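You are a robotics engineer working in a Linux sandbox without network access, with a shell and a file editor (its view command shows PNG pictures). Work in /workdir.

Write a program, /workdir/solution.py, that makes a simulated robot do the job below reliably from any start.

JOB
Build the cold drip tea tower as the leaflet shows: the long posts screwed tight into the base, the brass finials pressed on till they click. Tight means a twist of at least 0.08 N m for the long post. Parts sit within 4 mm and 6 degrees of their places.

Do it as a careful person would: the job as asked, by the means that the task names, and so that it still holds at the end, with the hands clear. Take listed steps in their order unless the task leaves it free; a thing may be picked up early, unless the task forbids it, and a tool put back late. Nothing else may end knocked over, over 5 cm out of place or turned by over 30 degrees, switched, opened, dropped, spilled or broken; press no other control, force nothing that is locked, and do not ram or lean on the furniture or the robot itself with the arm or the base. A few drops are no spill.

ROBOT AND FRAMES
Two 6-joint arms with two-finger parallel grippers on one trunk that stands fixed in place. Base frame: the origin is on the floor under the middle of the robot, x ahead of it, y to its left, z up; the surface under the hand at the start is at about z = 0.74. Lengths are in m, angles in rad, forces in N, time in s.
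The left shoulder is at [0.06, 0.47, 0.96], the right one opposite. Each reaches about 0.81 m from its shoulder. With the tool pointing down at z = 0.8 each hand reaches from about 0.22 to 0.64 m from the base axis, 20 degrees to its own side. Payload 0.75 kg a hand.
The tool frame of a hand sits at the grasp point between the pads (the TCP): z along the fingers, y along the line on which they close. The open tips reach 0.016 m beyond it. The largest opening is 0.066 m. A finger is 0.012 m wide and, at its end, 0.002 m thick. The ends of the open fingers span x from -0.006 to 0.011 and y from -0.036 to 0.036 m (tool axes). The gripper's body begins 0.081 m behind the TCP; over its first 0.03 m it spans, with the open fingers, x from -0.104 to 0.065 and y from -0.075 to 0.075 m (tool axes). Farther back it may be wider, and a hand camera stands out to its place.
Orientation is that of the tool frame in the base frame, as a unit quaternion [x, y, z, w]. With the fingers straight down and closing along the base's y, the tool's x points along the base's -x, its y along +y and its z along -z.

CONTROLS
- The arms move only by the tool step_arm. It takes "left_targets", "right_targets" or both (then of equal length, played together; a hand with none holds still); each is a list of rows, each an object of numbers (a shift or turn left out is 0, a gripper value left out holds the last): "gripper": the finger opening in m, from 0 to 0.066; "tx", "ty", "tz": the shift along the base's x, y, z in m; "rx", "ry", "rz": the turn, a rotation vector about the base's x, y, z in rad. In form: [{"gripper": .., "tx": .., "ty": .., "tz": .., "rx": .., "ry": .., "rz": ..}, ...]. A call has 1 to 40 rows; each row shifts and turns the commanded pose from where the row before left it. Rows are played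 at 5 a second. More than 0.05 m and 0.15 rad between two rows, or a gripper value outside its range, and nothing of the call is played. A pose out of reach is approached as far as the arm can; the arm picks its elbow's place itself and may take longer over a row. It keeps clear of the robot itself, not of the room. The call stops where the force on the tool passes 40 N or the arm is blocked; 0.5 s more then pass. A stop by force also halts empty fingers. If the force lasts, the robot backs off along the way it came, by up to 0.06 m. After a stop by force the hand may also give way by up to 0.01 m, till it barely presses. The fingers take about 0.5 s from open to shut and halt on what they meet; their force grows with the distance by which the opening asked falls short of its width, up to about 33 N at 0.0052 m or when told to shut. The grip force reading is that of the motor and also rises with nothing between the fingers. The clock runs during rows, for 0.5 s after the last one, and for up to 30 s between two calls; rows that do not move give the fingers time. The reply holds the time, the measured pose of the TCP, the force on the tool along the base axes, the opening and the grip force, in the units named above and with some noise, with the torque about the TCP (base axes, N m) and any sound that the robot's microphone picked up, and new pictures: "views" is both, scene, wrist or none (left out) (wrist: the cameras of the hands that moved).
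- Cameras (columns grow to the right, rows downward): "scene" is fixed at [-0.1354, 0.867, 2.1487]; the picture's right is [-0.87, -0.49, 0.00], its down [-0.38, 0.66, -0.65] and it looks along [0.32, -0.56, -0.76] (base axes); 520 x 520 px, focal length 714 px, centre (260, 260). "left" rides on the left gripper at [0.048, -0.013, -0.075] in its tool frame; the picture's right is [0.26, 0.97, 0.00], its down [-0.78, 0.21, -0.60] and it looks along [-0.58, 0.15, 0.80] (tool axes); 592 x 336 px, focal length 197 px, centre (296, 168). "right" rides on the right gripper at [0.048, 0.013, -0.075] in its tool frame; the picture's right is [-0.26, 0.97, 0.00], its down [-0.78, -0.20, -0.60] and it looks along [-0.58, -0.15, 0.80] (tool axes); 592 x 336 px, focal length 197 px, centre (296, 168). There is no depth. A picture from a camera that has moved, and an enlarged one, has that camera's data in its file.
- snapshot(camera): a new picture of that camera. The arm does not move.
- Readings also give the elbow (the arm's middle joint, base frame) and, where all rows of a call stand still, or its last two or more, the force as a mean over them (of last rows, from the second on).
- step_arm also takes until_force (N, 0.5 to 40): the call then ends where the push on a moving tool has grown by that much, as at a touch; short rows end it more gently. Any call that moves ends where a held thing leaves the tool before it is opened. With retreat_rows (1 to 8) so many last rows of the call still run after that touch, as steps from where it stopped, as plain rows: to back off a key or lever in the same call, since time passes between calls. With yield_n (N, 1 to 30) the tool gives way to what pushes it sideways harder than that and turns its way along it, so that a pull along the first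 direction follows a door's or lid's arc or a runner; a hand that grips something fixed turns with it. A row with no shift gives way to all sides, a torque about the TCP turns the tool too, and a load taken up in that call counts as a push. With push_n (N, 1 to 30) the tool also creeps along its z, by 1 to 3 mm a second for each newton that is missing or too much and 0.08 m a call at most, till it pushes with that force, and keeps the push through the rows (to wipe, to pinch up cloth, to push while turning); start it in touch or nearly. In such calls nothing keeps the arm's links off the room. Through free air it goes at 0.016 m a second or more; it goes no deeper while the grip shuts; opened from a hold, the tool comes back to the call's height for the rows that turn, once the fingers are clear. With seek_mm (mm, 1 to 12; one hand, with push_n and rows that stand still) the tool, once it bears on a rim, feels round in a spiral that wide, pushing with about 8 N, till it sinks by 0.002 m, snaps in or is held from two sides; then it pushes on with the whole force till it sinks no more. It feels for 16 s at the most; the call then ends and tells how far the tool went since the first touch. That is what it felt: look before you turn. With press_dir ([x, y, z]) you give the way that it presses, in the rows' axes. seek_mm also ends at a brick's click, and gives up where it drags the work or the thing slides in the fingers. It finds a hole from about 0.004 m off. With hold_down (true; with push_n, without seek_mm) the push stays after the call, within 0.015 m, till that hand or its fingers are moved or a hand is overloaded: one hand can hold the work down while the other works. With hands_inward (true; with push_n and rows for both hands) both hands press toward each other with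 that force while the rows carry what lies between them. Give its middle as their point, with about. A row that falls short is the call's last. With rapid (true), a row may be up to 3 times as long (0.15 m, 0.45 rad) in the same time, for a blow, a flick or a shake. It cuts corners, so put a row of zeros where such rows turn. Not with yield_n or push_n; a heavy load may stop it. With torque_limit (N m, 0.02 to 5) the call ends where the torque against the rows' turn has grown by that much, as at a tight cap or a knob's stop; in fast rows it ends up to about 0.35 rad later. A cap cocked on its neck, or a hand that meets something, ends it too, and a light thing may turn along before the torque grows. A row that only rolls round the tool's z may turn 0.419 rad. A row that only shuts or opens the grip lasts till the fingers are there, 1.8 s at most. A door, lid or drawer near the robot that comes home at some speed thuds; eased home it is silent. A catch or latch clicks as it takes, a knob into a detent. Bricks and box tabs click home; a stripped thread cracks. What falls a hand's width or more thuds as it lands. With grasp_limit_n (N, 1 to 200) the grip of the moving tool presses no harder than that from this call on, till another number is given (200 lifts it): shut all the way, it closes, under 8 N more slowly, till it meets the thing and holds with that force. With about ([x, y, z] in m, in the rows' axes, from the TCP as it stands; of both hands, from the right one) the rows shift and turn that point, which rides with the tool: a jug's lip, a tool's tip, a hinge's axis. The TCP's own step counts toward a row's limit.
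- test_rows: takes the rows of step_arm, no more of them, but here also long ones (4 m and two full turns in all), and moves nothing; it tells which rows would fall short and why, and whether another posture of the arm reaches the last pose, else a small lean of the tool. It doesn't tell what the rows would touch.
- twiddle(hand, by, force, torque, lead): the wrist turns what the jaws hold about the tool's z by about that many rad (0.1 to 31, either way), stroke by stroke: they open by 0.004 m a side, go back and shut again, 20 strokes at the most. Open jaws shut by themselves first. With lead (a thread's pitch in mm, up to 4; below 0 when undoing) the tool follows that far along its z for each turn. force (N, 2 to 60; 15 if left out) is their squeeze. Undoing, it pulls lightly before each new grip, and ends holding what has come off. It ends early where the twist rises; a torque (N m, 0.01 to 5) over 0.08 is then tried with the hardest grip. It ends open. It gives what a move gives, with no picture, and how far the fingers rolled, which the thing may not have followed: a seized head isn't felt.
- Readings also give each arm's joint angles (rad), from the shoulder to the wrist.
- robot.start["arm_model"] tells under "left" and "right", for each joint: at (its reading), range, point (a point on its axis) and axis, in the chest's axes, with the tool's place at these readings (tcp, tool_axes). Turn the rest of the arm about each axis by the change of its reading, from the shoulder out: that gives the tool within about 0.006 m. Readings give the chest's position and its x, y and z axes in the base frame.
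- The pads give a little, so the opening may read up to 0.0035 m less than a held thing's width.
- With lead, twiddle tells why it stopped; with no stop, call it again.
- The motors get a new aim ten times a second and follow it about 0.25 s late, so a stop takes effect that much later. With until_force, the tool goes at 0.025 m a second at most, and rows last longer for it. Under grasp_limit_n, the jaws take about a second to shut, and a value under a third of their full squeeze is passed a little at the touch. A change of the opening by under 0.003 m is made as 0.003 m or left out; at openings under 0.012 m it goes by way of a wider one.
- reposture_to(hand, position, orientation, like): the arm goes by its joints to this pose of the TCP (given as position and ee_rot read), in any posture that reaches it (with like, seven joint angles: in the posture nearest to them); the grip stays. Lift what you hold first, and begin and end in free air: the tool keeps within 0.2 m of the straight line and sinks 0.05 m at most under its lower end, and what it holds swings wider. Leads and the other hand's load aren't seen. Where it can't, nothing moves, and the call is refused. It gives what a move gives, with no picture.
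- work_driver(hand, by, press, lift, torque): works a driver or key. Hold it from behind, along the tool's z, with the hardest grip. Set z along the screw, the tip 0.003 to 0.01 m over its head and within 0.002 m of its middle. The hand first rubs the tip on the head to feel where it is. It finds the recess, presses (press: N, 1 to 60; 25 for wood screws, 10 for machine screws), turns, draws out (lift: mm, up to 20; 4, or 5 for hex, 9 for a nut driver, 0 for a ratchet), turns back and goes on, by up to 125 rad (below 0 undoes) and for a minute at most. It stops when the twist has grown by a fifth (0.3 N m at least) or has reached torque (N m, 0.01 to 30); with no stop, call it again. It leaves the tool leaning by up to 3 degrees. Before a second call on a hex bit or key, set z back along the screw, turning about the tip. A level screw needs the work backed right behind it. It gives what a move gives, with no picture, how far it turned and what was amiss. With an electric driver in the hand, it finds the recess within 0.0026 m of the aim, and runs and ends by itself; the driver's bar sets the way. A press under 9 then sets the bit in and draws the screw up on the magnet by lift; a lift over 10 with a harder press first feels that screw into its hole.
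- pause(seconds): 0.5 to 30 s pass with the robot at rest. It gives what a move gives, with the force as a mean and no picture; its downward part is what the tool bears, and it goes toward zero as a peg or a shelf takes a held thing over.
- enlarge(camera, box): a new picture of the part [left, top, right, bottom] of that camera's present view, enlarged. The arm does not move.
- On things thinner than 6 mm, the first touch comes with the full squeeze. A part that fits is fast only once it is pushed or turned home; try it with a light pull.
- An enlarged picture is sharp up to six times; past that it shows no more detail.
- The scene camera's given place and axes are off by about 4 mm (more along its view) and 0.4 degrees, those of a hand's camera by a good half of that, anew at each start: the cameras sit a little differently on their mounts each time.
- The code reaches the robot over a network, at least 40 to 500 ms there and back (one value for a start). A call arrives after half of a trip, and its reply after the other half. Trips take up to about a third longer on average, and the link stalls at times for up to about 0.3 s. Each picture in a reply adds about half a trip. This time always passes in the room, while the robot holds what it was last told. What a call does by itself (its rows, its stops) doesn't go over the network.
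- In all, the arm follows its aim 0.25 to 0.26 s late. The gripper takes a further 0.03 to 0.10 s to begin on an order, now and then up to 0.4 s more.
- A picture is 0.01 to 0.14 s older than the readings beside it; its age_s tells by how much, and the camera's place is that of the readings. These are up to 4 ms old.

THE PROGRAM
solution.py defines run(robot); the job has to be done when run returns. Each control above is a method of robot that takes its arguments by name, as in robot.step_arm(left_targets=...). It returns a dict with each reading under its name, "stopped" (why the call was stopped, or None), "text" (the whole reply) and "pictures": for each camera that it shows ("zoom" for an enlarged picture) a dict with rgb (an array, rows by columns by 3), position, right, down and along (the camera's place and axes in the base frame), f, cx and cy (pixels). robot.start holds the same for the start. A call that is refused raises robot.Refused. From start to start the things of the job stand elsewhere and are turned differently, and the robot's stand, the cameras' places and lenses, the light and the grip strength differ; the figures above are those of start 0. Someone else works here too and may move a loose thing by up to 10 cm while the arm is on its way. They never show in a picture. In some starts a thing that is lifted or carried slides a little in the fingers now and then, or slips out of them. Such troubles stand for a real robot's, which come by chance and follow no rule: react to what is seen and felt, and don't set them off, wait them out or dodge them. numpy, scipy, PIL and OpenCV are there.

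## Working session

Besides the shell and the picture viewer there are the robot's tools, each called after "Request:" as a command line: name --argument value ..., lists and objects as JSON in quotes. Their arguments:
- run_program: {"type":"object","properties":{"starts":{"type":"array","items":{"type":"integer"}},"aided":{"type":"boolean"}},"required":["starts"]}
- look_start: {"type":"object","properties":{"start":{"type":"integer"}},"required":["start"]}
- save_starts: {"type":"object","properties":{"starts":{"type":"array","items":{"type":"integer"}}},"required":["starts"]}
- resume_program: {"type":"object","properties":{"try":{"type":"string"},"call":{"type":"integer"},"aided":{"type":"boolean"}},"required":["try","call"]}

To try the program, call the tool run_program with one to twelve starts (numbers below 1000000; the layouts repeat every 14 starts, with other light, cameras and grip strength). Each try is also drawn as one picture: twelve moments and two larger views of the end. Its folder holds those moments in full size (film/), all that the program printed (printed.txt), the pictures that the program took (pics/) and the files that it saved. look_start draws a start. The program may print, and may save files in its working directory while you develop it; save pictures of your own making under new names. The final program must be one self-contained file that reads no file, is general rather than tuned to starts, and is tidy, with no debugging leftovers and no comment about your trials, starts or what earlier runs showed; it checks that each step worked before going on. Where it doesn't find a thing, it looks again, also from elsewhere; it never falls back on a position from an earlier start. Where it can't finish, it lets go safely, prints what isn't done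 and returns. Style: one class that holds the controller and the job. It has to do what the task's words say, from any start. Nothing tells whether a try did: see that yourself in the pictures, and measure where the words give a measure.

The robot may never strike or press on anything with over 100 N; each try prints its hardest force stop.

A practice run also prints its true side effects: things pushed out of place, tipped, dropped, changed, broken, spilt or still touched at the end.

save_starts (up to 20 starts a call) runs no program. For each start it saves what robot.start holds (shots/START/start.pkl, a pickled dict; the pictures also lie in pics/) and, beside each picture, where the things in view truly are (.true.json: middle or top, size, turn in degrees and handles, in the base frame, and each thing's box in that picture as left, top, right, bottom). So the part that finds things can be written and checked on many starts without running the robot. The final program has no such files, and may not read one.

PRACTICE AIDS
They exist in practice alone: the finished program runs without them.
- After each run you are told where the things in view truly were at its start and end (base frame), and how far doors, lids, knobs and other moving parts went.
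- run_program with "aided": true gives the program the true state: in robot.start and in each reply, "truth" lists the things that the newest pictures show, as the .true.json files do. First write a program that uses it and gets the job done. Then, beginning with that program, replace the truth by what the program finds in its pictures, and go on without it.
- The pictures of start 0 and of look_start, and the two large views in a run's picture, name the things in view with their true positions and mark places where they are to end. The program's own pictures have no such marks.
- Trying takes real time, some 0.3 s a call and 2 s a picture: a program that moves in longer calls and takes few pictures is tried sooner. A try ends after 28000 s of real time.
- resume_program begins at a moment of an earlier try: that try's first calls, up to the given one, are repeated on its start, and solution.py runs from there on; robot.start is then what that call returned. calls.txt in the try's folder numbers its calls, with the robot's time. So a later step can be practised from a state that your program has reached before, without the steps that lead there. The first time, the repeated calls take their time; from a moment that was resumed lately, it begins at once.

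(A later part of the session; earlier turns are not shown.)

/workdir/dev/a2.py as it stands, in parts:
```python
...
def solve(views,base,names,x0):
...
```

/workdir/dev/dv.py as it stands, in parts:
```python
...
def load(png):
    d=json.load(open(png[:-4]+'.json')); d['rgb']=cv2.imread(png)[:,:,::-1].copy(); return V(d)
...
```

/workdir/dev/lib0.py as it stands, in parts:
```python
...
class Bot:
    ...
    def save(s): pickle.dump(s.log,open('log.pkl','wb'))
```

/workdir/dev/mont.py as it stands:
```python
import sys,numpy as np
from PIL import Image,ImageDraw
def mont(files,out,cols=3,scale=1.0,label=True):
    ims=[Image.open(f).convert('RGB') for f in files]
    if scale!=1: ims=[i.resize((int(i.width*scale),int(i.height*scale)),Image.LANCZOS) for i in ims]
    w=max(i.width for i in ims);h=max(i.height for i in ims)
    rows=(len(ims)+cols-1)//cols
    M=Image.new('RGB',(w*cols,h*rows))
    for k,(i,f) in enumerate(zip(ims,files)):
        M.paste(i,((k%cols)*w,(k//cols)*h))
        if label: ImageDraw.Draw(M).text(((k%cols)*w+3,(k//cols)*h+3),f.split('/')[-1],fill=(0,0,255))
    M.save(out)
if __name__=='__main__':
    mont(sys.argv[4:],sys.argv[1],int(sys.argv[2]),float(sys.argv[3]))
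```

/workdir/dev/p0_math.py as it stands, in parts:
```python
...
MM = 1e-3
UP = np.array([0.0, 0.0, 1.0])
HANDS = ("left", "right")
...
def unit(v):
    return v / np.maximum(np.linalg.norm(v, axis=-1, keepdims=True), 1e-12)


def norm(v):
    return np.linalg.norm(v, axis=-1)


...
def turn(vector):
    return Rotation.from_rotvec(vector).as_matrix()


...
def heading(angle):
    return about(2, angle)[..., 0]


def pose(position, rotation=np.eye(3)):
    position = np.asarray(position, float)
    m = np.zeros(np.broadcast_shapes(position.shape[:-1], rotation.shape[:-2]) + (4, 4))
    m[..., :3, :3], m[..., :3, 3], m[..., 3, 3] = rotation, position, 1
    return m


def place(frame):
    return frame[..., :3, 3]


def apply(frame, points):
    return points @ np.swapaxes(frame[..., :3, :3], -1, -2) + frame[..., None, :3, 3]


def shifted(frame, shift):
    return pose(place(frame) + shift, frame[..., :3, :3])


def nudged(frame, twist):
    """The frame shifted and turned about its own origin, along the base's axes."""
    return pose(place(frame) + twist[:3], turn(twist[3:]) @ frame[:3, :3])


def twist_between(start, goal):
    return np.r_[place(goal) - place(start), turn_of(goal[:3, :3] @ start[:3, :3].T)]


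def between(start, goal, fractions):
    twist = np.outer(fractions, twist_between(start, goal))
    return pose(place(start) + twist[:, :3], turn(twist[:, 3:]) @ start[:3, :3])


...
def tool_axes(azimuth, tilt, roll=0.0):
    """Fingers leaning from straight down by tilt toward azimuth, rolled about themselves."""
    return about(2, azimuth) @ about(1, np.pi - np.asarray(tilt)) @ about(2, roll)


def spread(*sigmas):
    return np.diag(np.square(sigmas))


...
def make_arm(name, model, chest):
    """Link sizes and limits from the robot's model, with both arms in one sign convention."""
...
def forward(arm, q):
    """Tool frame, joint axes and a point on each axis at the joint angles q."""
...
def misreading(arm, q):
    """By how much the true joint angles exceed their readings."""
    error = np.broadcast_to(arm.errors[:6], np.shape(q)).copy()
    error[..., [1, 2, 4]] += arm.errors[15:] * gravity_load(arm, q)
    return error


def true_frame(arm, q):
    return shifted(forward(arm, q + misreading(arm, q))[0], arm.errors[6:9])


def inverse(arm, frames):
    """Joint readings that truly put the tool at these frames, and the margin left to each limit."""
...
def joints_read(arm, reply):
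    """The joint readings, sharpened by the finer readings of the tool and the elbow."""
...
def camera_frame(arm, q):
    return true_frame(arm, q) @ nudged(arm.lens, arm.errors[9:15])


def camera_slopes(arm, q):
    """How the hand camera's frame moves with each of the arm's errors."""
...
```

```bash
cd /workdir/dev; cat > p1_shapes.py <<'E'
# ---------------------------------------------------------------- drawings of the parts

OUTLINE, ANY, FOOT = range(3)
DARK, LIGHT = 1, -1
HOLES = 66 * MM * heading(np.arange(3) * 2 * np.pi / 3)


def rim(r, z, side=1, cap=1, mode=OUTLINE, shade=0, centre=(0, 0, 0)):
    """Samples of a circular edge between a wall (side 1 outer, -1 inner) and a flat face (cap 1 up, -1 down).

    It counts where it is an OUTLINE, where ANY of the two faces shows, or as the FOOT of a wall.
    shade tells if the material is DARK or LIGHT against what lies beyond the edge.
    """
    n = int(np.clip(2 * r, 14, 100))
    out = heading(np.arange(n) * 2 * np.pi / n)
    return np.c_[centre + MM * (r * out + z * UP), out, np.tile([side, cap, mode, shade], (n, 1))]


def wall(r0, z0, r1, z1, shade=0):
    """Samples of the outline of a cylinder or cone: radius, height, slope and shade."""
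    n = int(np.clip(np.hypot(r1 - r0, z1 - z0) / 2.5, 2, 24))
    t = (np.arange(n) + .5) / n
    return np.c_[MM * (r0 + t * (r1 - r0)), MM * (z0 + t * (z1 - z0)), np.tile([(r1 - r0) / (z1 - z0), shade], (n, 1))]


def drawing(rims, walls, solids, clear=False):
    """solids are tubes (outer radius, bottom, top, inner radius); clear ones hide nothing."""
    return Record(rims=np.vstack(rims), walls=np.vstack(walls + [np.zeros((0, 4))]),
                  solids=MM * np.array([(*s, 0)[:4] for s in solids]), clear=clear,
                  height=MM * max(s[2] for s in solids), radius=MM * max(s[0] for s in solids))


def post_drawing(foot, shoulder, rims=(), walls=()):
    return drawing([rim(9.4, shoulder), rim(9.4, foot, cap=-1), rim(3.4, shoulder + 20), *rims],
                   [wall(9.4, foot + 2, 9.4, shoulder - 1), wall(4.9, shoulder + 2, 4.9, shoulder + 16), *walls],
                   [(9.4, foot, shoulder), (4.9, shoulder, shoulder + 17), (3.4, shoulder, shoulder + 20)])


def dark_lip(outer, inner, z):
    return [rim(outer, z, mode=ANY, shade=DARK), rim(inner, z, side=-1, mode=ANY, shade=DARK)]


DRAWINGS = {
    "base": drawing([rim(82, 18, shade=DARK), rim(46, 22, shade=LIGHT), rim(46, 18, mode=FOOT, shade=LIGHT),
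                     rim(42, 22, side=-1, shade=LIGHT), rim(42, 18, side=-1, mode=FOOT, shade=LIGHT)]
                    + [rim(4.35, 18, side=-1, mode=ANY, shade=LIGHT, centre=c) for c in HOLES],
                    [], [(82, 0, 18), (46, 18, 22, 42)]),
    "shelf": drawing([rim(82, 10, shade=DARK), rim(28.2, 10, side=-1, shade=DARK)]
                     + [rim(5.5, 10, side=-1, mode=ANY, centre=c) for c in HOLES], [], [(82, 0, 10, 28.2)]),
    "long post": post_drawing(8, 138),
    "short post": post_drawing(0, 85),
    "flask": drawing(dark_lip(24, 21.2, 90), [], [(40, 0, 40), (33, 40, 55), (27, 55, 65), (24, 65, 90)], clear=True),
    "globe": drawing(dark_lip(24, 21.2, 126), [], [(12, 0, 20), (36, 20, 40), (46, 40, 85), (36, 85, 100), (24, 100, 126)], clear=True),
    "glass": drawing(dark_lip(27, 24.5, 72), [], [(27, 0, 72), (32.5, 26, 32)], clear=True),
    "lid": drawing([rim(26, 14, shade=DARK)], [], [(26, 0, 14), (10, 14, 31)]),
    "finial": drawing([rim(11, 0, cap=-1)], [wall(11, 1, 11, 13)], [(12, 0, 26)]),
}


E
cat > p2_vision.py <<'E'
# ---------------------------------------------------------------- pictures

def picture_frame(picture):
    axes = np.array([picture["right"], picture["down"], picture["along"]]).T
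    return pose(picture["position"], Rotation.from_matrix(axes).as_matrix())


def make_view(picture, camera):
    """A picture with its camera; several enlargements may share one camera."""
    rgb = np.asarray(picture["rgb"], np.float32)
    return Record(rgb=cv2.GaussianBlur(rgb, (0, 0), .7), camera=camera, f=picture["f"],
                  centre=np.array([picture["cx"], picture["cy"]]), size=np.array(rgb.shape[1::-1]),
                  hidden=np.zeros(rgb.shape[:2], np.uint8), slopes={})


def project(view, points):
    local = (points - place(view.camera.frame)) @ view.camera.frame[:3, :3]
    return view.centre + view.f * local[..., :2] / np.maximum(local[..., 2:], 1e-3), local[..., 2]


def pixels(image, uv):
    uv = np.clip(uv - .5, -5, 5000).astype(np.float32)
    return cv2.remap(image, uv[..., 0], uv[..., 1], cv2.INTER_LINEAR, borderMode=cv2.BORDER_REPLICATE)


def hide(view, points):
    """Marks the convex hull of the points as covered by the robot."""
    uv, depth = project(view, points)
    if (depth > .004).sum() > 2:
        hull = cv2.convexHull(np.clip(uv[depth > .004], -9000, 9000).astype(np.int32))
        cv2.fillConvexPoly(view.hidden, hull, 1)


def in_sight(view, points):
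    uv, depth = project(view, points)
    index = np.clip(uv, 0, view.size - 1).astype(int)
    inside = (depth > .015) & (uv > 3).all(-1) & (uv < view.size - 3).all(-1)
    return inside & (view.hidden[index[..., 1], index[..., 0]] == 0)


def behind(eye, points, part):
    """Which of the points does this part hide from the eye?"""
    back = np.linalg.inv(part.frame)
    start = apply(back, points)
    ray = apply(back, eye[None]) - start
    rise = np.where(np.abs(ray[:, 2]) < 1e-9, 1e-9, ray[:, 2])
    nearest = -(start[:, :2] * ray[:, :2]).sum(1) / np.maximum((ray[:, :2] ** 2).sum(1), 1e-12)
    hit = np.zeros(len(points), bool)
    for outer, bottom, top, inner in part.drawing.solids + np.array([-.4, .4, -.4, .4]) * MM:
        t0, t1 = np.clip(np.sort([(bottom - start[:, 2]) / rise, (top - start[:, 2]) / rise], 0), 0, 1)
        radii = [norm(start[:, :2] + t[:, None] * ray[:, :2]) for t in (np.clip(nearest, t0, t1), t0, t1)]
        hit |= (t1 > t0) & (radii[0] < outer) & (np.maximum(radii[1], radii[2]) > inner)
    return hit


def outline(view, part, others=()):
    """The part's visible edge samples: place, normal in the picture (away from the material) and shade."""
    eye = apply(np.linalg.inv(part.frame), place(view.camera.frame)[None])[0]
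    rims = part.drawing.rims
    points, out, (side, cap, mode, shade) = rims[:, :3], rims[:, 3:6], rims[:, 6:].T
    wall_shows, cap_shows = ((eye - points) * out).sum(1) * side > 0, (eye - points)[:, 2] * cap > 0
    keep = np.choose(mode.astype(int), [wall_shows ^ cap_shows, wall_shows | cap_shows, wall_shows & cap_shows])
    inward = np.where(cap_shows[:, None], -side[:, None] * out, -cap[:, None] * UP)
    inward[mode == FOOT] = cap[mode == FOOT, None] * UP
    rows = [np.c_[points, np.cross(UP, out), inward, shade][keep]]
    r, z, slope, shade = part.drawing.walls.T
    cosine = (r + slope * (eye[2] - z)) / max(norm(eye[:2]), 1e-6)
    for sign in (1, -1):
        out = heading(np.arctan2(eye[1], eye[0]) + sign * np.arccos(np.clip(cosine, -1, 1)))
        samples = np.c_[r[:, None] * out + z[:, None] * UP, slope[:, None] * out + UP, -out, shade]
        rows.append(samples[np.abs(cosine) < .98])
    rows = np.vstack(rows)
    points = apply(part.frame, rows[:, :3])
    keep = in_sight(view, points)
    for other in (part, *others):
        if keep.any() and not other.drawing.clear:
            keep[keep] = ~behind(place(view.camera.frame), points[keep], other)
    rows, points = rows[keep], points[keep]
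    uv = project(view, points)[0]
    along, inward = (project(view, points + 1e-4 * rows[:, k:k + 3] @ part.frame[:3, :3].T)[0] - uv for k in (3, 6))
    normal = unit(along[:, ::-1] * [1, -1])
    normal *= np.where((normal * inward).sum(1, keepdims=True) > 0, -1, 1)
    return Record(points=points, normal=normal, shade=rows[:, 9])


def edge_support(view, edges, points, blur):
    """How well (0 to 1) the picture shows each edge sample, for many trial placements of the samples."""
    blur = round(max(blur, .5) * 2) / 2
    if blur not in view.slopes:
        smooth = cv2.GaussianBlur(view.rgb, (0, 0), blur)
        view.slopes[blur] = [cv2.Sobel(smooth, -1, *d) * np.hypot(blur, 1) / 8 for d in ((1, 0), (0, 1))]
    uv = project(view, points)[0]
    gx, gy = (pixels(slope, uv) for slope in view.slopes[blur])
    nx, ny = edges.normal.T[:, :, None].astype(np.float32)
    across, along = gx * nx + gy * ny, gx * ny - gy * nx
    strength = norm(across) * (across.sum(-1) * edges.shade >= 0)
    aligned = np.clip(1 - 1.5 * norm(along) / (strength + 1e-3), 0, 1)
    return np.clip((strength - 1.5) / 10, 0, 1) * aligned * in_sight(view, points)


def find_edges(view, uv, edges, reach):
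    """Distance in pixels from each sample to the likeliest edge along its normal, and whether there is one."""
    steps = np.arange(-np.ceil(reach.max()) - 1, np.ceil(reach.max()) + 1.1, .5)
    line = uv[:, None] + steps[None, :, None] * edges.normal[:, None]
    sideways = edges.normal[:, None, ::-1] * [1, -1]
    colour = sum(pixels(view.rgb, line + k * sideways) for k in (-1, 0, 1)) / 3
    change, steps = colour[:, 2:] - colour[:, :-2], steps[2:-2]
    size = norm(change)
    before, at, after = size[:, :-2], size[:, 1:-1], size[:, 2:]
    peak = (at >= before) & (at > after) & (at > 4) & (change.sum(-1)[:, 1:-1] * edges.shade[:, None] >= 0)
    merit = peak * (np.abs(steps) <= reach[:, None]) * np.minimum(at, 40) * np.exp(-(steps / reach[:, None]) ** 2)
    best = np.arange(len(uv)), merit.argmax(1)
    bend = np.minimum(before[best] - 2 * at[best] + after[best], -1e-6)
    return steps[best[1]] + .25 * np.clip((before[best] - after[best]) / bend, -2, 2), merit[best] > 0


def fit(views, parts, free, others=(), slack=.003):
    """Moves the free parts and cameras so that the parts' outlines meet the pictures' edges.

    free lists (thing, covariance of its frame); slack is how far off the outlines may be at first.
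    Each part is told how many of its samples were in sight and which share of them was matched.
    Returns what the pictures alone tell about the free things, as an information matrix and vector.
    """
    priors = [thing.frame for thing, _ in free]
    columns = {id(thing): slice(6 * k, 6 * k + 6) for k, (thing, _) in enumerate(free)}
    belief = np.linalg.inv(block_diag(*[doubt for _, doubt in free]))
    for scale in (1, .6, .35, .2, .1, 0, 0):
        slopes, gaps, noises, reaches = [np.zeros((0, len(belief)))], [[]], [[]], [[]]
        for part in parts:
            part.seen = matched = 0
            for view in views:
                edges = outline(view, part, [p for p in (*parts, *others) if p is not part])
                if len(edges.points) < 3:
                    continue
                uv, depth = project(view, edges.points)
                noise = np.hypot(.3, .1 * MM * view.f / depth)
                reach = np.clip(scale * slack * view.f / depth, 1 + 3 * noise, 30)
                gap, found = find_edges(view, uv, edges, reach)
                part.seen += len(gap)
                matched += (found & (np.abs(gap) < 2.5 * noise)).sum()
                local = np.c_[edges.normal, -(edges.normal * (uv - view.centre)).sum(1) / view.f]
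                push = (local * view.f / depth[:, None]) @ view.camera.frame[:3, :3].T
                slope = np.zeros((len(gap), len(belief)))
                for thing, sign in ((part, 1), (view.camera, -1)):
                    if id(thing) in columns:
                        slope[:, columns[id(thing)]] = sign * np.c_[push, np.cross(edges.points - place(thing.frame), push)]
                for store, values in ((slopes, slope), (gaps, gap), (noises, noise), (reaches, reach)):
                    store.append(values[found])
            part.match = matched / max(part.seen, 1)
        slope, gap, noise, reach = (np.concatenate(store) for store in (slopes, gaps, noises, reaches))
        moved = np.concatenate([twist_between(prior, thing.frame) for prior, (thing, _) in zip(priors, free)])
        step = np.zeros(len(belief))
        for width in (1, .5, .3, .2):
            miss = (gap - slope @ step) / np.maximum(width * reach, noise)
            weighted = slope.T / (noise * (1 + miss ** 2)) ** 2
            step = np.linalg.solve(weighted @ slope + belief, weighted @ gap - belief @ moved)
        for thing, _ in free:
            thing.frame = nudged(thing.frame, step[columns[id(thing)]])
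    return weighted @ slope, weighted @ (gap + slope @ moved)


def support_at(views, part, shifts, step, others=()):
    """The mean edge support of the part when shifted by each of the shifts, which lie step apart."""
    total, count = np.zeros(len(shifts)), 0
    for view in views:
        edges = outline(view, part, others)
        if len(edges.points):
            blur = min(.4 * step * view.f / np.median(project(view, edges.points)[1]), 5)
            total += np.concatenate([edge_support(view, edges, edges.points + shifts[k:k + 2000, None], blur).sum(1)
                                     for k in range(0, len(shifts), 2000)])
            count += len(edges.points)
    return total / max(count, 1)


def lattice(step, *halves):
    ticks = [np.arange(-round(half / step), round(half / step) + 1) * step for half in halves]
    return np.stack(np.meshgrid(*ticks, indexing="ij"), -1).reshape(-1, len(halves))


def swivel(views, parts, half, step):
    """Turns the views' camera to where the outlines of the parts find the most support."""
    camera = views[0].camera
    turns = turn(lattice(step, half, half, half))
    total = np.zeros(len(turns))
    for view in views:
        for part in parts:
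            edges = outline(view, part, [p for p in parts if p is not part])
            if len(edges.points):
                trials = (edges.points - place(camera.frame)) @ turns + place(camera.frame)
                total += edge_support(view, edges, trials, .5 * step * view.f).sum(1)
    camera.frame = pose(place(camera.frame), turns[total.argmax()] @ camera.frame[:3, :3])


# ---------------------------------------------------------------- the robot's bulk

def finger_corners(opening, sign):
    """Corners of the convex hull of one finger, in the tool frame."""
    sections = [(17, -6, 6, 0, 3), (-20, -18, 14, 2, 17), (-45, -26, 26, 3, 24), (-62, -29, 26, 4, 25)]
    return np.array([(x * MM, sign * (opening / 2 + y * MM), z * MM)
                     for z, x0, x1, y0, y1 in sections for x in (x0, x1) for y in (y0, y1)])


def hand_balls(opening, side):
    """Balls (x, y, z, radius) in the tool frame that fill the hand; the fingers come first."""
    finger = [(-3, 2, 13, 3), (3, 2, 13, 3), (-4, 4, 4, 4), (3, 4, 4, 4), (-6, 6, -7, 6), (4, 6, -7, 6),
              (-9, 9, -20, 8), (5, 9, -20, 8), (-13, 13, -37, 11), (9, 13, -37, 11), (-16, 15, -56, 13), (12, 15, -56, 13),
              (-3, 15, -70, 18)]
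    balls = [(x, s * (y + opening / 2 / MM), z, r) for x, y, z, r in finger for s in (1, -1)]
    balls += [(x, y, -95, 18) for x in (-12, 8) for y in (-62, -38, -13, 13, 38, 62)]
    balls += [(55, -13 * side, -85, 16), (32, -13 * side, -87, 10), (-45, 0, -110, 16)]
    balls += [(x, y, z, 20) for x, z in ((-75, -112), (-92, -100)) for y in (-8, 8)]
    balls += [(0, 0, -120, 32), (0, 0, -150, 36), (0, 0, -180, 38), (0, 0, -210, 38)]
    return MM * np.array(balls)


FINGER_BALLS = 26


def arm_balls(arm, q, opening):
    """Centres of the balls that fill the hand and the arm at the readings q, and their radii."""
    frame, _, points = forward(arm, q + misreading(arm, q))
    hand = hand_balls(opening, arm.side)
    t = np.linspace(0, .87, 7)[:, None]
    links = [(1 - t) * points[..., k, None, :] + t * points[..., k + 1, None, :] for k in (2, 1)]
    radii = np.r_[hand[:, 3], .055, .045, .035, .035, .04, .04, .04, .06, .045, .04, .04, .04, .04, .055]
    return np.concatenate([apply(frame, hand[:, :3])] + links, -2) + arm.errors[6:9], radii


def gap_to(part, centres, radii):
    """Least distance from the balls to the part's solids."""
    local = (centres - place(part.frame)) @ part.frame[:3, :3]
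    r, z = norm(local[..., :2]), local[..., 2]
    gaps = []
    for outer, bottom, top, inner in part.drawing.solids:
        dr, dz = np.maximum(r - outer, inner - r if inner else -1), np.maximum(bottom - z, z - top)
        gaps.append(np.hypot(np.maximum(dr, 0), np.maximum(dz, 0)) + np.minimum(np.maximum(dr, dz), 0))
    return (np.min(gaps, 0) - radii).min(-1)


E
cat > p3_ctl.py <<'E'
class TowerBuilder:
    """Controls both arms and builds the tower."""

    def __init__(self, robot):
        self.robot = robot
        self.now = robot.start
        chest = np.array(self.now["chest position"])
        self.arms = [make_arm(name, self.now["arm_model"][name], chest) for name in HANDS]
        self.left, self.right = self.arms
        self.sounds = []
        self.take_in(self.now)
        for arm in self.arms:
            arm.command = arm.joints
            arm.lens = np.linalg.inv(forward(arm, arm.joints)[0]) @ picture_frame(self.now["pictures"][arm.name])
        self.optics = {name: make_view(picture, None) for name, picture in self.now["pictures"].items()}
        self.scene = Record(name="scene", frame=picture_frame(self.now["pictures"]["scene"]))
        self.parts = []

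    # ------------------------------------------------------------ talking to the robot

    def call(self, control, **arguments):
        reply = getattr(self.robot, control)(**arguments)
        if "left_position" in reply:
            self.take_in(reply)
        return reply

    def take_in(self, reply):
        self.now = reply
        for arm in self.arms:
            arm.joints = joints_read(arm, reply)
            arm.width = reply[arm.name + "_width"]
            arm.force = np.array(reply[arm.name + "_contact_force"])
            arm.frame = true_frame(arm, arm.joints)
            if arm.held:
                arm.held.frame = arm.frame @ arm.hold

    def other(self, arm):
        return self.right if arm is self.left else self.left

    # ------------------------------------------------------------ moving

    def send(self, arm, commands, opening=None, **options):
        """Plays joint commands, one a row. Returns why the robot stopped short, if it did."""
        frames = forward(arm, np.vstack([arm.command, commands]))[0]
        rows = []
        for start, goal in zip(frames, frames[1:]):
            twist = twist_between(start, goal)
            pieces = int(max(norm(twist[:3]) / .048, norm(twist[3:]) / .145)) + 1
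            rows += [dict(zip(("tx", "ty", "tz", "rx", "ry", "rz"), (twist / pieces).tolist())) for _ in range(pieces)]
        if opening is not None:
            rows[0]["gripper"] = arm.opening = float(opening)
        arm.command = np.array(commands[-1])
        for k in range(0, len(rows), 40):
            reply = self.call("step_arm", **{arm.name + "_targets": rows[k:k + 40]}, **options)
            if reply["stopped"]:
                return reply["stopped"]
        return None

    def follow(self, arm, path, still=1, learn=True, **options):
        """Drives the joints along a path of readings, leading each by as much as its friction holds it back."""
        start = at = arm.joints
        command, way, commands = arm.command, np.zeros(6), []
        for q in path:
            moves = np.abs(q - at) > .0004
            way = np.where(moves, np.sign(q - at), way)
            at = np.where(moves, q, at)
            command = np.where(moves, q - np.where(way > 0, *arm.rest), command)
            commands.append(command)
        stopped = self.send(arm, commands + [command] * still, **options)
        if learn and not stopped:
            for j in np.nonzero(way)[0]:
                row, rest = int(way[j] < 0), arm.joints[j] - command[j]
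                went = (arm.joints[j] - start[j]) * way[j] > .001 or abs(arm.joints[j] - start[j]) > .02
                if went or (at[j] - arm.joints[j]) * way[j] > 0:
                    arm.rest[row, j] += .7 * np.clip(rest - arm.rest[row, j], -.015, .015)
        return stopped

    def line(self, arm, start, goal, step=.02):
        """Joint readings, one a row, along the straight way between two frames."""
        twist = twist_between(start, goal)
        rows = int(max(norm(twist[:3]) / step, norm(twist[3:]) / (5 * step))) + 1
        return inverse(arm, between(start, goal, np.arange(1, rows + 1) / rows))[0]

    def glide(self, arm, goal, step=.02, **options):
        return self.follow(arm, self.line(arm, arm.frame, goal, step), **options)

    def settle(self, arm, goal, within=.0006, tries=5):
        """Corrects the tool's frame until it is that near the goal."""
        for _ in range(tries):
            miss = twist_between(arm.frame, goal)
            if norm(miss[:3]) < within and norm(miss[3:]) < 8 * within:
                return True
            self.glide(arm, goal, .01)
        return norm(place(arm.frame) - place(goal)) < 2 * within

    def swing(self, arm, q, step=.1):
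        rows = int(np.abs((q - arm.joints) * [1.5, 1.5, 1.5, 1, 1, .8]).max() / step) + 1
        return self.follow(arm, np.linspace(arm.joints, q, rows + 1)[1:])

    def resync(self, arm):
        """Makes the commanded pose known again."""
        q = arm.joints - arm.rest.mean(0)
        frame = forward(arm, q)[0]
        self.call("reposture_to", hand=arm.name, position=place(frame).tolist(),
                  orientation=Rotation.from_matrix(frame[:3, :3]).as_quat().tolist(),
                  like=np.insert(arm.sign * q, 2, 0).tolist())
        arm.command = q

    def grip(self, arm, opening, rows=4, **options):
        self.send(arm, [arm.command] * rows, opening=opening, **options)

    # ------------------------------------------------------------ looking

    def camera_of(self, arm):
        return Record(name=arm.name, frame=camera_frame(arm, arm.joints), arm=arm, joints=arm.joints)

    def shoot(self, camera, centre=None, half=None):
        """A new picture, enlarged round the ball of that centre and half size if one is given."""
        whole = self.optics[camera.name]
        whole.camera = camera
        if centre is None:
            picture = self.call("snapshot", camera=camera.name)["pictures"][camera.name]
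        else:
            uv, depth = project(whole, centre)
            extent = whole.size * np.clip(half * whole.f / max(depth, .01) / whole.size[1], 1 / 12, .5)
            uv = np.clip(uv, extent, whole.size - extent)
            picture = self.call("enlarge", camera=camera.name, box=np.r_[uv - extent, uv + extent].tolist())["pictures"]["zoom"]
        view = make_view(picture, camera)
        self.mask_robot(view, centre)
        return view

    def mask_robot(self, view, subject=None):
        """Marks where the arms cover the picture; what lies behind the subject covers nothing of it."""
        eye = place(view.camera.frame)
        corners = np.vstack([lattice(1, 1, 1, 1)[:13], lattice(1, 1, 1, 1)[14:]])
        for arm in self.arms:
            centres, radii = arm_balls(arm, arm.joints, arm.width)
            if arm.name == view.camera.name:
                for sign in (1, -1):
                    hide(view, apply(arm.frame, finger_corners(arm.width, sign)))
                continue
            for centre, radius in zip(centres, radii):
                if subject is None or norm(centre - eye) - radius < norm(subject - eye) + .02:
                    hide(view, centre + (radius + .002) * unit(corners))

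    def standing(self):
        """The parts whose places are known well enough to steer by."""
        return [part for part in self.parts if part.sure]

    def calibrate(self, arm, view, search=0.0):
        """Sharpens the arm's error model with one picture of its camera."""
        camera, parts = view.camera, self.standing()
        slopes = camera_slopes(arm, camera.joints)
        jitter = spread(*[.0004] * 3, *[.0012] * 3)
        doubt = slopes @ arm.doubt @ slopes.T + jitter
        prior = camera.frame
        if search:
            swivel([view], parts, search, search / 7)
        offset = twist_between(prior, camera.frame)
        weight, pull = fit([view], parts, [(camera, doubt)], slack=.012 if search else .005)
        seen = sum(part.seen for part in parts)
        match = sum(part.seen * part.match for part in parts) / max(seen, 1)
        if seen < 60 or match < .55:
            return False
        damping = np.linalg.inv(np.eye(6) + weight @ jitter)
        arm.doubt = np.linalg.inv(np.linalg.inv(arm.doubt) + slopes.T @ damping @ weight @ slopes)
        arm.errors = arm.errors + arm.doubt @ slopes.T @ damping @ (pull + weight @ offset)
        self.take_in(self.now)
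        return True

E
cat > dbg.py <<'E'

import pickle, time, traceback
from PIL import Image
np.set_printoptions(precision=1,suppress=True,linewidth=200)
def overlay(view,parts,others=()):
    im=view.rgb.clip(0,255).astype(np.uint8).copy()
    cs,_=cv2.findContours(view.hidden,cv2.RETR_LIST,cv2.CHAIN_APPROX_NONE); cv2.drawContours(im,cs,-1,(0,200,255),1)
    for p in parts:
        e=outline(view,p,[o for o in (*parts,*others) if o is not p])
        for u in project(view,e.points)[0]: im[int(u[1]),int(u[0])]=(0,0,255); im[int(u[1])-1,int(u[0])]=(0,255,0)
    return im
def mkpart(kind,p,R=np.eye(3),sure=True):
    return Record(kind=kind,drawing=DRAWINGS[kind],frame=pose(p,R),sure=sure,seen=0,match=0)
def kit(B):
    B=np.array([B[0],B[1],.75]); P=[mkpart('base',B)]+[mkpart('shelf',B+o) for o in ([-.095,.205,.012],[.085,.305,.012])]
    for y in (-.15,-.22,-.29): P+=[mkpart('long post',B+[.13,y,.007]),mkpart('short post',B+[.035,y,0])]
    return P
KIND={'tea flask':'flask','leaf glass':'glass','water globe':'globe','globe lid':'lid','brass finial':'finial','ring shelf':'shelf','tower base':'base','long post':'long post','short post':'short post'}
class Dev(TowerBuilder):
    npic=0
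    def __init__(s,robot):
        s.log=[]; super().__init__(robot)
    def call(s,control,**kw):
        r=super().call(control,**kw)
        s.log.append((control,kw,{k:v for k,v in r.items() if k!='pictures'},[(a.joints,a.command,a.rest.copy()) for a in s.arms]))
        if 'text' in r:
            extra=[l for l in r['text'].split('\n') if not l.startswith(('t:','left_','right_','chest','left joints','right joints')) and 'has an f' not in l and l.strip()]
            if extra or r.get('stopped'): print('  [%d %s]'%(len(s.log),control),r.get('stopped'),extra)
        return r
    def show(s,arm,tag='',goal=None):
        e='' if goal is None else twist_between(goal,arm.frame)*1e3
        print('%d t%.0f'%(len(s.log),s.now['t']),tag,place(arm.frame)*1e3,e,'lag',(arm.joints-arm.command)*1e3,'F',arm.force,'w%.1f'%(arm.width*1e3),s.now[arm.name+'_finger_force'])
    def pic(s,view,parts=None,tag=''):
        s.npic+=1; Image.fromarray(overlay(view,s.parts if parts is None else parts)).save('d%03d_%s%s.png'%(s.npic,view.camera.name,tag))
    def dump(s,name='state.pkl'):
        pickle.dump(dict(arms=s.arms,parts=s.parts,scene=s.scene,log=s.log),open(name,'wb'))
E
cat > t_cal.py <<'E'
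for f in ('p0_math.py','p1_shapes.py','p2_vision.py','p3_ctl.py','dbg.py'): exec(open(f).read())
L=pickle.load(open('../runs/005_start6/log.pkl','rb'))
b=Dev(Record(start=L[0][2])); b.parts=kit((.435,.01)); out=[]
for arm in b.arms:
    R=[l[2] for l in L[1:] if arm.name in l[2].get('pictures',{}) and 'left_position' in l[2]]
    for k,r in enumerate(R[8:]+R[:8]):
        b.take_in(r); v=make_view(r['pictures'][arm.name],b.camera_of(arm)); b.mask_robot(v); F=v.camera.frame; t0=time.time()
        ok=b.calibrate(arm,v,.12 if k==0 else .04 if k<3 or k==8 else 0)
        n=sum(p.seen for p in b.parts)
        print(arm.name,ok,n,'%.2f'%(sum(p.seen*p.match for p in b.parts)/n),twist_between(F,v.camera.frame)*1e3,'%.1fs'%(time.time()-t0))
        if k in(0,13): out.append(overlay(v,b.parts))
    print(arm.errors*1e3,'\n',np.sqrt(np.diag(arm.doubt))*1e3)
Image.fromarray(np.vstack([np.hstack(out[:2]),np.hstack(out[2:])])).save('/tmp/m.png')
E
python3 t_cal.py
```

```text
left True 713 0.82 [  3.5   0.7  -0.9  22.6  -4.1 -21.3] 1.1s
left True 659 0.87 [-0.7 -0.2 -0.7 -6.1  4.7 -9.4] 0.9s
left True 439 0.87 [-0.5 -0.4 -0.5  3.4 -2.2  1.4] 0.6s
left True 528 0.89 [-0.3 -0.3 -0.1 -0.4 -0.6  0.7] 0.1s
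left True 619 0.87 [ 0.5 -0.5 -0.4  0.8  2.8 -0. ] 0.2s
left True 594 0.86 [-0.1 -0.3  0.6  0.9  1.8  0.8] 0.1s
left True 697 0.88 [ 0.1 -0.5  0.3  1.5  0.5 -0.8] 0.1s
left True 761 0.91 [-0.1  0.2  0.   0.7  0.5 -0.5] 0.2s
left True 597 0.80 [ 0.7 -0.6  0.7  0.4 -1.1  1.2] 0.7s
left True 343 0.94 [ 0.5 -0.8  0.7 -0.7  1.4  1.1] 0.1s
left True 388 0.84 [ 0.   0.2  0.2 -0.3 -0.2  0. ] 0.1s
left True 424 0.92 [ 0.1 -0.2  0.4  0.8  0.2  1. ] 0.1s
left True 460 0.87 [-0.2 -0.2  0.4  0.5 -0.1  1.3] 0.1s
left True 716 0.83 [-0.1  0.2 -0.3 -1.3 -1.2  1. ] 0.1s
left True 233 0.96 [ 0.2 -0.5  0.1  0.5  1.  -0.5] 0.1s
left True 310 0.83 [-0.3 -0.  -0.2 -0.8 -0.7  1.4] 0.1s
[  8.7   5.2  -0.6 -29.3   1.4  63.4   0.5   1.7   1.9  -1.    1.6   2.4   3.   -0.6   0.4  -0.2  -0.3   1.8] 
 [1.  4.7 4.9 1.3 2.  5.3 0.7 0.7 0.9 0.1 0.3 1.  0.4 0.4 5.  0.3 1.  4.4]
right True 645 0.95 [  0.9   4.2   1.3   0.6  -0.2 -23.9] 1.0s
right True 719 0.92 [ 1.4  0.1  0.  -1.7  3.3  0.7] 0.8s
right True 721 0.90 [-0.2 -0.2 -0.1  0.5  0.3 -0.5] 0.8s
right True 733 0.95 [-0.1  0.2 -0.3 -0.  -1.8  0.3] 0.1s
right True 651 0.93 [ 0.2 -1.3 -0.2 -1.1 -0.8 -1.7] 0.1s
right True 726 0.91 [-0.4 -0.  -0.1  0.4 -1.2 -0.9] 0.2s
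right True 700 0.94 [-0.1 -0.5 -0.6 -0.1  0.2 -0.3] 0.1s
right True 610 0.93 [-0.1 -0.1 -0.2  0.5  0.3  0.4] 0.1s
right True 271 0.86 [-1.  -0.7 -0.9  4.7 -2.4  0.9] 0.4s
right True 152 0.84 [ 0.7 -0.5  0.1  1.   0.1  4.5] 0.1s
right True 370 0.80 [-0.2 -0.  -0.2  2.4 -1.1  0.5] 0.1s
right True 626 0.85 [-0.   0.1  0.4  0.7  0.2  0.8] 0.1s
right True 183 0.91 [ 0.3  0.3 -0.6 -0.5  1.4 -1. ] 0.1s
right True 405 0.85 [-1.1  0.4  0.2 -0.4 -1.3 -0.8] 0.1s
right True 563 0.83 [-0.4  0.1  0.6  0.5  0.5  0.4] 0.1s
right True 297 0.82 [-0.3 -0.3  0.2 -1.2 -0.2 -0.9] 0.1s
[ 11.6   9.2  -6.4 -20.5  -9.4  43.2  -1.3  -2.    0.7   1.6   2.6   2.   -1.4  -5.8   0.   -0.6  -0.1   3. ] 
 [1.  4.5 8.8 1.1 2.1 5.2 0.7 0.8 0.9 0.1 0.3 0.8 0.4 0.4 5.  0.3 2.4 5. ]
```

View /tmp/m.png

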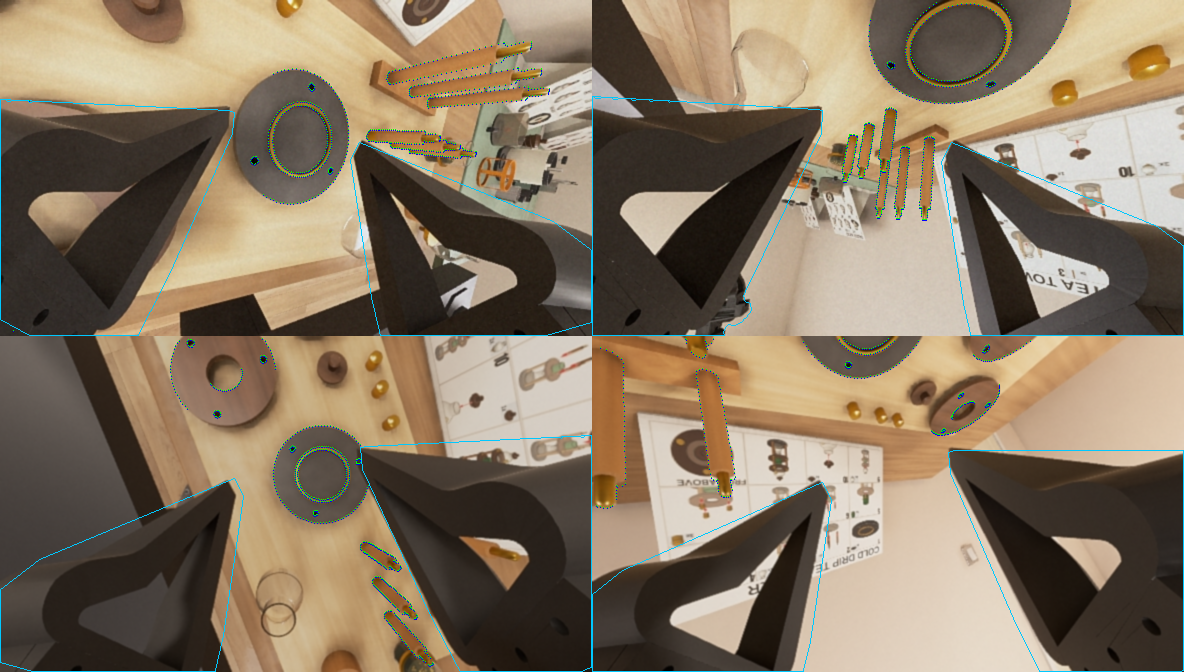

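```bash
cd /workdir/dev; sed -i 's/sections = \[(17, -6, 6, 0, 3), (-20, -18, 14, 2, 17), (-45, -26, 26, 3, 24), (-62, -29, 26, 4, 25)\]/sections = [(18, -5, 9, -1, 3), (-20, -17, 17, 2, 17), (-45, -25, 28, 3, 24), (-62, -27, 28, 4, 25)]/' p2_vision.py
cat >> dbg.py <<'E'
    ncall0=0
    def ckpt(s,tag=''):
        n=s.ncall0+len(s.log); d={k:v for k,v in s.__dict__.items() if k not in('robot','log','now')}
        for v in d['optics'].values(): v.rgb=None; v.slopes={}; v.hidden=None
        pickle.dump(d,open('ck_%d.pkl'%n,'wb')); print('CKPT',n,tag,'t',s.now['t'])
    @classmethod
    def resume(cls,robot,path):
        s=cls.__new__(cls); s.__dict__.update(pickle.load(open(path,'rb'))); s.robot=robot; s.log=[]; s.ncall0=int(path.split('_')[-1][:-4]); s.npic=0
        s.take_in(robot.start if 'left_position' in robot.start else s.call('pause',seconds=.5)); return s
    def truth(s,kind,near=None,cam='scene'):
        T=[t for t in s.call('snapshot',camera=cam)['truth'] if KIND.get(t['name'])==kind]
        if near is not None: T=sorted(T,key=lambda t:norm(np.array(t['centre'])-near))[:1]
        return [(t['centre'],t['yaw'],t['tilt'],t['foot_top_z']) for t in T]
    def az(s,arm,p): return np.arctan2(p[1]-arm.shoulder[1],p[0]-arm.shoulder[0])
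    def at(s,arm,p,tilt,daz=0,roll=0): return pose(p,tool_axes(s.az(arm,p)+daz,tilt,roll))
    def devpark(s,arm): s.swing(arm,np.array([arm.side*.2,-.75,2.0,0,1.5,0]))
    def devcal(s,arm,B):
        B=np.array([*B,0]); d=unit((B-arm.shoulder)*[1,1,0]); az=s.az(arm,B); S=arm.shoulder*[1,1,0]
        for k,(r,z,da,tilt,daz,roll) in enumerate([(.53,1.03,0,.7,0,2.3),(.42,1.03,-.1,.15,0,0),(.53,1.03,-.25,.7,.2,-2.3),(.5,1.0,.1,.5,.6,.8),(.5,1.0,-.1,.5,-.6,-.8),(.45,1.0,0,.45,0,0)]):
            p=S+r*heading(az+arm.side*-da)+z*UP; q,m=inverse(arm,s.at(arm,p,tilt,daz,roll)); assert m>0,(k,q)
            s.swing(arm,q,.14); v=s.shoot(s.camera_of(arm)); F=v.camera.frame
            ok=s.calibrate(arm,v,.12 if k==0 else .06 if k<4 else 0); n=sum(p.seen for p in s.parts)
            print(arm.name,ok,n,'%.2f'%(sum(p.seen*p.match for p in s.parts)/max(n,1)),twist_between(F,v.camera.frame)*1e3)
    def devstart(s,B,hands=HANDS):
        s.parts=kit(B); s.B=np.array([*B,.768])
        for arm in s.arms: s.resync(arm)
        for arm in s.arms: s.devpark(arm)
        for arm in s.arms:
            if arm.name in hands: s.devcal(arm,B); s.devpark(arm)
E
cat > mkp.sh <<'E'
#!/bin/bash
cd /workdir/dev; cat p0_math.py p1_shapes.py p2_vision.py p3_ctl.py $(ls p[4-8]_*.py 2>/dev/null) dbg.py "$@" > ../solution.py; python3 -c "import ast;ast.parse(open('../solution.py').read())"
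E
cat > last.sh <<'E'
#!/bin/bash
ls -d /workdir/runs/*/ | tail -${1:-1} | head -1
E
chmod +x *.sh
cat > e4.py <<'E'
def run(robot):
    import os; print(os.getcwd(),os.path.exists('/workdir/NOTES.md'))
    b=Dev(robot); b.devstart((.435,.01)); b.ckpt('cal'); arm=b.right
    post=b.parts[3]; P=place(post.frame)+[0,0,.122]
    G=b.at(arm,P,.8); b.grip(arm,.04,1)
    b.swing(arm,inverse(arm,shifted(G,[-.04,-.03,.1]))[0]); b.show(arm,'above')
    A=G@pose([0,0,-.04]); b.glide(arm,A); b.show(arm,'pre',A); b.settle(arm,A); b.show(arm,'pre',A)
    v=b.shoot(b.camera_of(arm)); F=v.camera.frame; print(b.calibrate(arm,v),twist_between(F,v.camera.frame)*1e3); b.pic(v)
    b.glide(arm,G,.008); b.show(arm,'at',G); b.settle(arm,G); b.show(arm,'at',G); b.ckpt('at post')
    b.grip(arm,0); b.show(arm,'grip',G); print(b.truth('long post',P))
    arm.held=post; arm.hold=np.linalg.inv(arm.frame)@post.frame; post.sure=False
    A=shifted(G,[0,0,.04]); b.glide(arm,A,.005); b.show(arm,'lift',A); print(b.truth('long post',P),place(post.frame)+post.frame[:3,2]*.079)
    v=b.shoot(b.camera_of(arm)); b.pic(v)
    A=shifted(G,[0,0,.07]); b.glide(arm,A); H=b.B+HOLES[2]
    T=b.at(arm,H+[0,0,.122+.012],.8); b.glide(arm,shifted(T,[0,0,.05])); b.glide(arm,T,.01); b.show(arm,'over',T); b.settle(arm,T); b.show(arm,'over',T)
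    print(b.truth('long post',H),place(post.frame)+post.frame[:3,2]*.079,H)
    v=b.shoot(b.scene,H+[0,0,.02],.05); b.pic(v,[])
    v=b.shoot(b.camera_of(arm)); b.pic(v)
    L=b.left; b.swing(L,inverse(L,b.at(L,np.array([.33,.10,.87]),.5,0))[0]); v=b.shoot(b.camera_of(L)); b.calibrate(L,v); b.pic(v)
    v=b.shoot(b.camera_of(L),H+[0,0,.02],.04); b.pic(v)
    b.ckpt('over hole'); b.dump()
E
./mkp.sh e4.py
```

```text
(no output)
```

Request:
run_program --starts '[6]' --aided true

```text
start 6: the program ran to its end; ended at 124 s after 64 calls; force stops 0; side effects: dt long0 is still touched; picture: runs/007_start6/film.png
truly, at the start (base frame, m): ring shelf middle [0.52, 0.315, 0.767], turned -90.0 degrees; ring shelf middle [0.34, 0.215, 0.767], turned -90.0 degrees; short post middle [0.47, -0.14, 0.802], turned -90.0 degrees; short post middle [0.47, -0.21, 0.802], turned -90.0 degrees; short post middle [0.47, -0.28, 0.802], turned -90.0 degrees; tea flask middle [0.298, -0.155, 0.795], turned -57.0 degrees; leaf glass middle [0.479, -0.359, 0.786], turned 92.0 degrees; water globe middle [0.285, -0.414, 0.803], turned 63.0 degrees; globe lid middle [0.513, 0.175, 0.765], turned 132.0 degrees; long post middle [0.565, -0.14, 0.836], turned 90.0 degrees; brass finial middle [0.585, 0.163, 0.763], turned 53.0 degrees; long post middle [0.565, -0.21, 0.836], turned 90.0 degrees; brass finial middle [0.58, 0.115, 0.763], turned 90.0 degrees; long post middle [0.565, -0.28, 0.836], turned 90.0 degrees; brass finial middle [0.58, 0.055, 0.763], turned 90.0 degrees; wiper cage middle [0.47, -0.8, 0.775], turned -90.0 degrees
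truly, at the end (base frame, m): ring shelf middle [0.52, 0.315, 0.767], turned -90.0 degrees; ring shelf middle [0.34, 0.215, 0.767], turned -90.0 degrees; short post middle [0.47, -0.14, 0.802], turned -90.0 degrees; short post middle [0.47, -0.21, 0.802], turned -90.0 degrees; short post middle [0.47, -0.28, 0.802], turned -90.0 degrees; tea flask middle [0.298, -0.155, 0.795], turned -57.0 degrees; leaf glass middle [0.479, -0.359, 0.786], turned 92.0 degrees; water globe middle [0.285, -0.414, 0.803], turned 63.0 degrees; globe lid middle [0.513, 0.175, 0.765], turned 132.0 degrees; long post middle [0.399, -0.047, 0.848], turned 99.0 degrees; brass finial middle [0.585, 0.163, 0.763], turned 54.0 degrees; long post middle [0.565, -0.21, 0.836], turned 90.0 degrees; brass finial middle [0.58, 0.115, 0.763], turned 90.0 degrees; long post middle [0.565, -0.28, 0.836], turned 90.0 degrees; brass finial middle [0.58, 0.055, 0.763], turned 90.0 degrees; tower base middle [0.435, 0.01, 0.761], turned -90.0 degrees
t True 442 0.86 [ 1.4  2.7 -0.3  1.4  2.   1.6]
  [12 snapshot] None ['taken']
left True 749 0.85 [ 0.1 -0.4  0.5  2.7  4.3 -0.4]
  [14 snapshot] None ['taken']
left True 558 0.85 [ 0.2 -0.1 -0.  -3.4  0.4  0.5]
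  [16 snapshot] None ['taken']
left True 707 0.85 [ 0.2  0.6 -0.1 -0.1 -0.6 -0.2]
  [19 snapshot] None ['taken']
right True 808 0.95 [  0.2   4.7   2.6   8.6  -1.2 -20.7]
  [21 snapshot] None ['taken']
right True 623 0.91 [ -4.9  -1.1  -4.6   2.7 -11.3   0.6]
  [23 snapshot] None ['taken']
right True 624 0.84 [-0.8  0.6 -1.8 -6.8  2.3  2.1]
  [25 snapshot] None ['taken']
right True 647 0.84 [ 1.3 -0.7  0.1  3.3  2.9  1.5]
  [27 snapshot] None ['taken']
right True 530 0.82 [ 1.2  0.   1.  -0.9  1.5  2.7]
  [29 snapshot] None ['taken']
right True 779 0.81 [0.1 0.3 1.2 1.5 1.4 1. ]
CKPT 30 cal t 83.7
32 t89 above [ 522.2 -168.3  978.5]  lag [  1.1   3.   28.8 -11.3   0.9  12.8] F [-1.8 -2.7  0.7] w40.0 0.0
33 t90 pre [ 542.7 -155.4  907.1] [ 1.7  0.3  0.3  1.4  1.5 -0.9] lag [-2.5  8.3 17.7  7.6  8.2 -3.9] F [-2.9 -1.6  0.5] w40.0 0.1
38 t95 pre [ 540.5 -155.7  906.4] [-0.4 -0.1 -0.4 -1.5  1.  -0.3] lag [-5.1 30.8  1.  -1.9  4.9 -2.2] F [ 2.8  2.1 -0.2] w40.0 0.0
  [39 snapshot] None ['taken']
True [-0.6  0.1  0.3 -1.9  0.7 -0. ]
40 t98 at [ 567.8 -143.6  878.7] [ 2.8 -3.6 -0.3 -4.3  0.8 -4.7] lag [ 6.8  8.9 13.8 -0.7  9.9 -1.6] F [-3.5 -0.8  0.9] w40.0 0.0
45 t103 at [ 565.  -140.9  878.3] [ 0.  -0.9 -0.7 -7.4 -5.5  1.3] lag [  9.8  35.2  18.4 -21.3   2.9  23.2] F [-0.4  0.  -1.9] w40.0 0.0
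CKPT 45 at post t 102.9
46 t104 grip [ 565.7 -141.2  879.7] [ 0.7 -1.2  0.7 -6.8 -8.7 -1.1] lag [  9.5  33.5  17.7 -33.8   2.3  36. ] F [ 1.8 -0.2 -0.2] w17.8 23.4
  [47 snapshot] None ['taken']
[([0.566, -0.14, 0.837], 90.0, 0, [0.758, 0.916])]
48 t107 lift [ 565.8 -142.1  917.3] [ 0.8 -2.1 -1.7 -7.5 -6.3  6.6] lag [ 5.6 36.2 22.6  2.6 -3.4 -7.4] F [ 0.4  0.8 -2.2] w17.4 22.6
  [49 snapshot] None ['taken']
[([0.564, -0.141, 0.863], 82.0, 2, [0.784, 0.943])] [ 0.6 -0.1  0.9]
  [50 snapshot] None ['taken']
53 t114 over [402.7 -47.1 902.3] [ 0.7  0.   0.3 -2.3  1.7 -0.1] lag [ 5.6  9.3  1.4  5.9  7.3 -5.7] F [-0.8  0.4  1.2] w17.4 23.3
58 t119 over [401.8 -48.5 900.6] [-0.2 -1.3 -1.4 -6.2  5.9 -1.4] lag [-6.1 31.9  3.7 -1.3  5.9 -1.7] F [ 2.   1.2 -1.2] w17.4 22.6
  [59 snapshot] None ['taken']
[([0.399, -0.047, 0.847], 99.0, 2, [0.768, 0.926])] [ 0.4 -0.   0.9] [ 0.4 -0.   0.8]
  [61 snapshot] None ['taken']
  [63 snapshot] None ['taken']
CKPT 64 over hole t 123.9
```

```bash
cd $(/workdir/dev/last.sh); pwd; head -22 printed.txt | cut -c1-220; python3 ../../dev/mont.py /tmp/m.png 3 0.8 d0*.png
```

```text
/workdir/runs/007_start6
/workdir/runs/007_start6 True
  [6 snapshot] None ['taken']
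left True 668 0.88 [  2.9  -2.5   0.3  16.6  -5.1 -33.9]
  [8 snapshot] None ['taken']
left True 601 0.87 [  0.9   2.5  -2.7 -15.4   6.8  -7.6]
  [10 snapshot] None ['taken']
left True 442 0.86 [ 1.4  2.7 -0.3  1.4  2.   1.6]
  [12 snapshot] None ['taken']
left True 749 0.85 [ 0.1 -0.4  0.5  2.7  4.3 -0.4]
  [14 snapshot] None ['taken']
left True 558 0.85 [ 0.2 -0.1 -0.  -3.4  0.4  0.5]
  [16 snapshot] None ['taken']
left True 707 0.85 [ 0.2  0.6 -0.1 -0.1 -0.6 -0.2]
  [19 snapshot] None ['taken']
right True 808 0.95 [  0.2   4.7   2.6   8.6  -1.2 -20.7]
  [21 snapshot] None ['taken']
right True 623 0.91 [ -4.9  -1.1  -4.6   2.7 -11.3   0.6]
  [23 snapshot] None ['taken']
right True 624 0.84 [-0.8  0.6 -1.8 -6.8  2.3  2.1]
  [25 snapshot] None ['taken']
right True 647 0.84 [ 1.3 -0.7  0.1  3.3  2.9  1.5]
  [27 snapshot] None ['taken']
```

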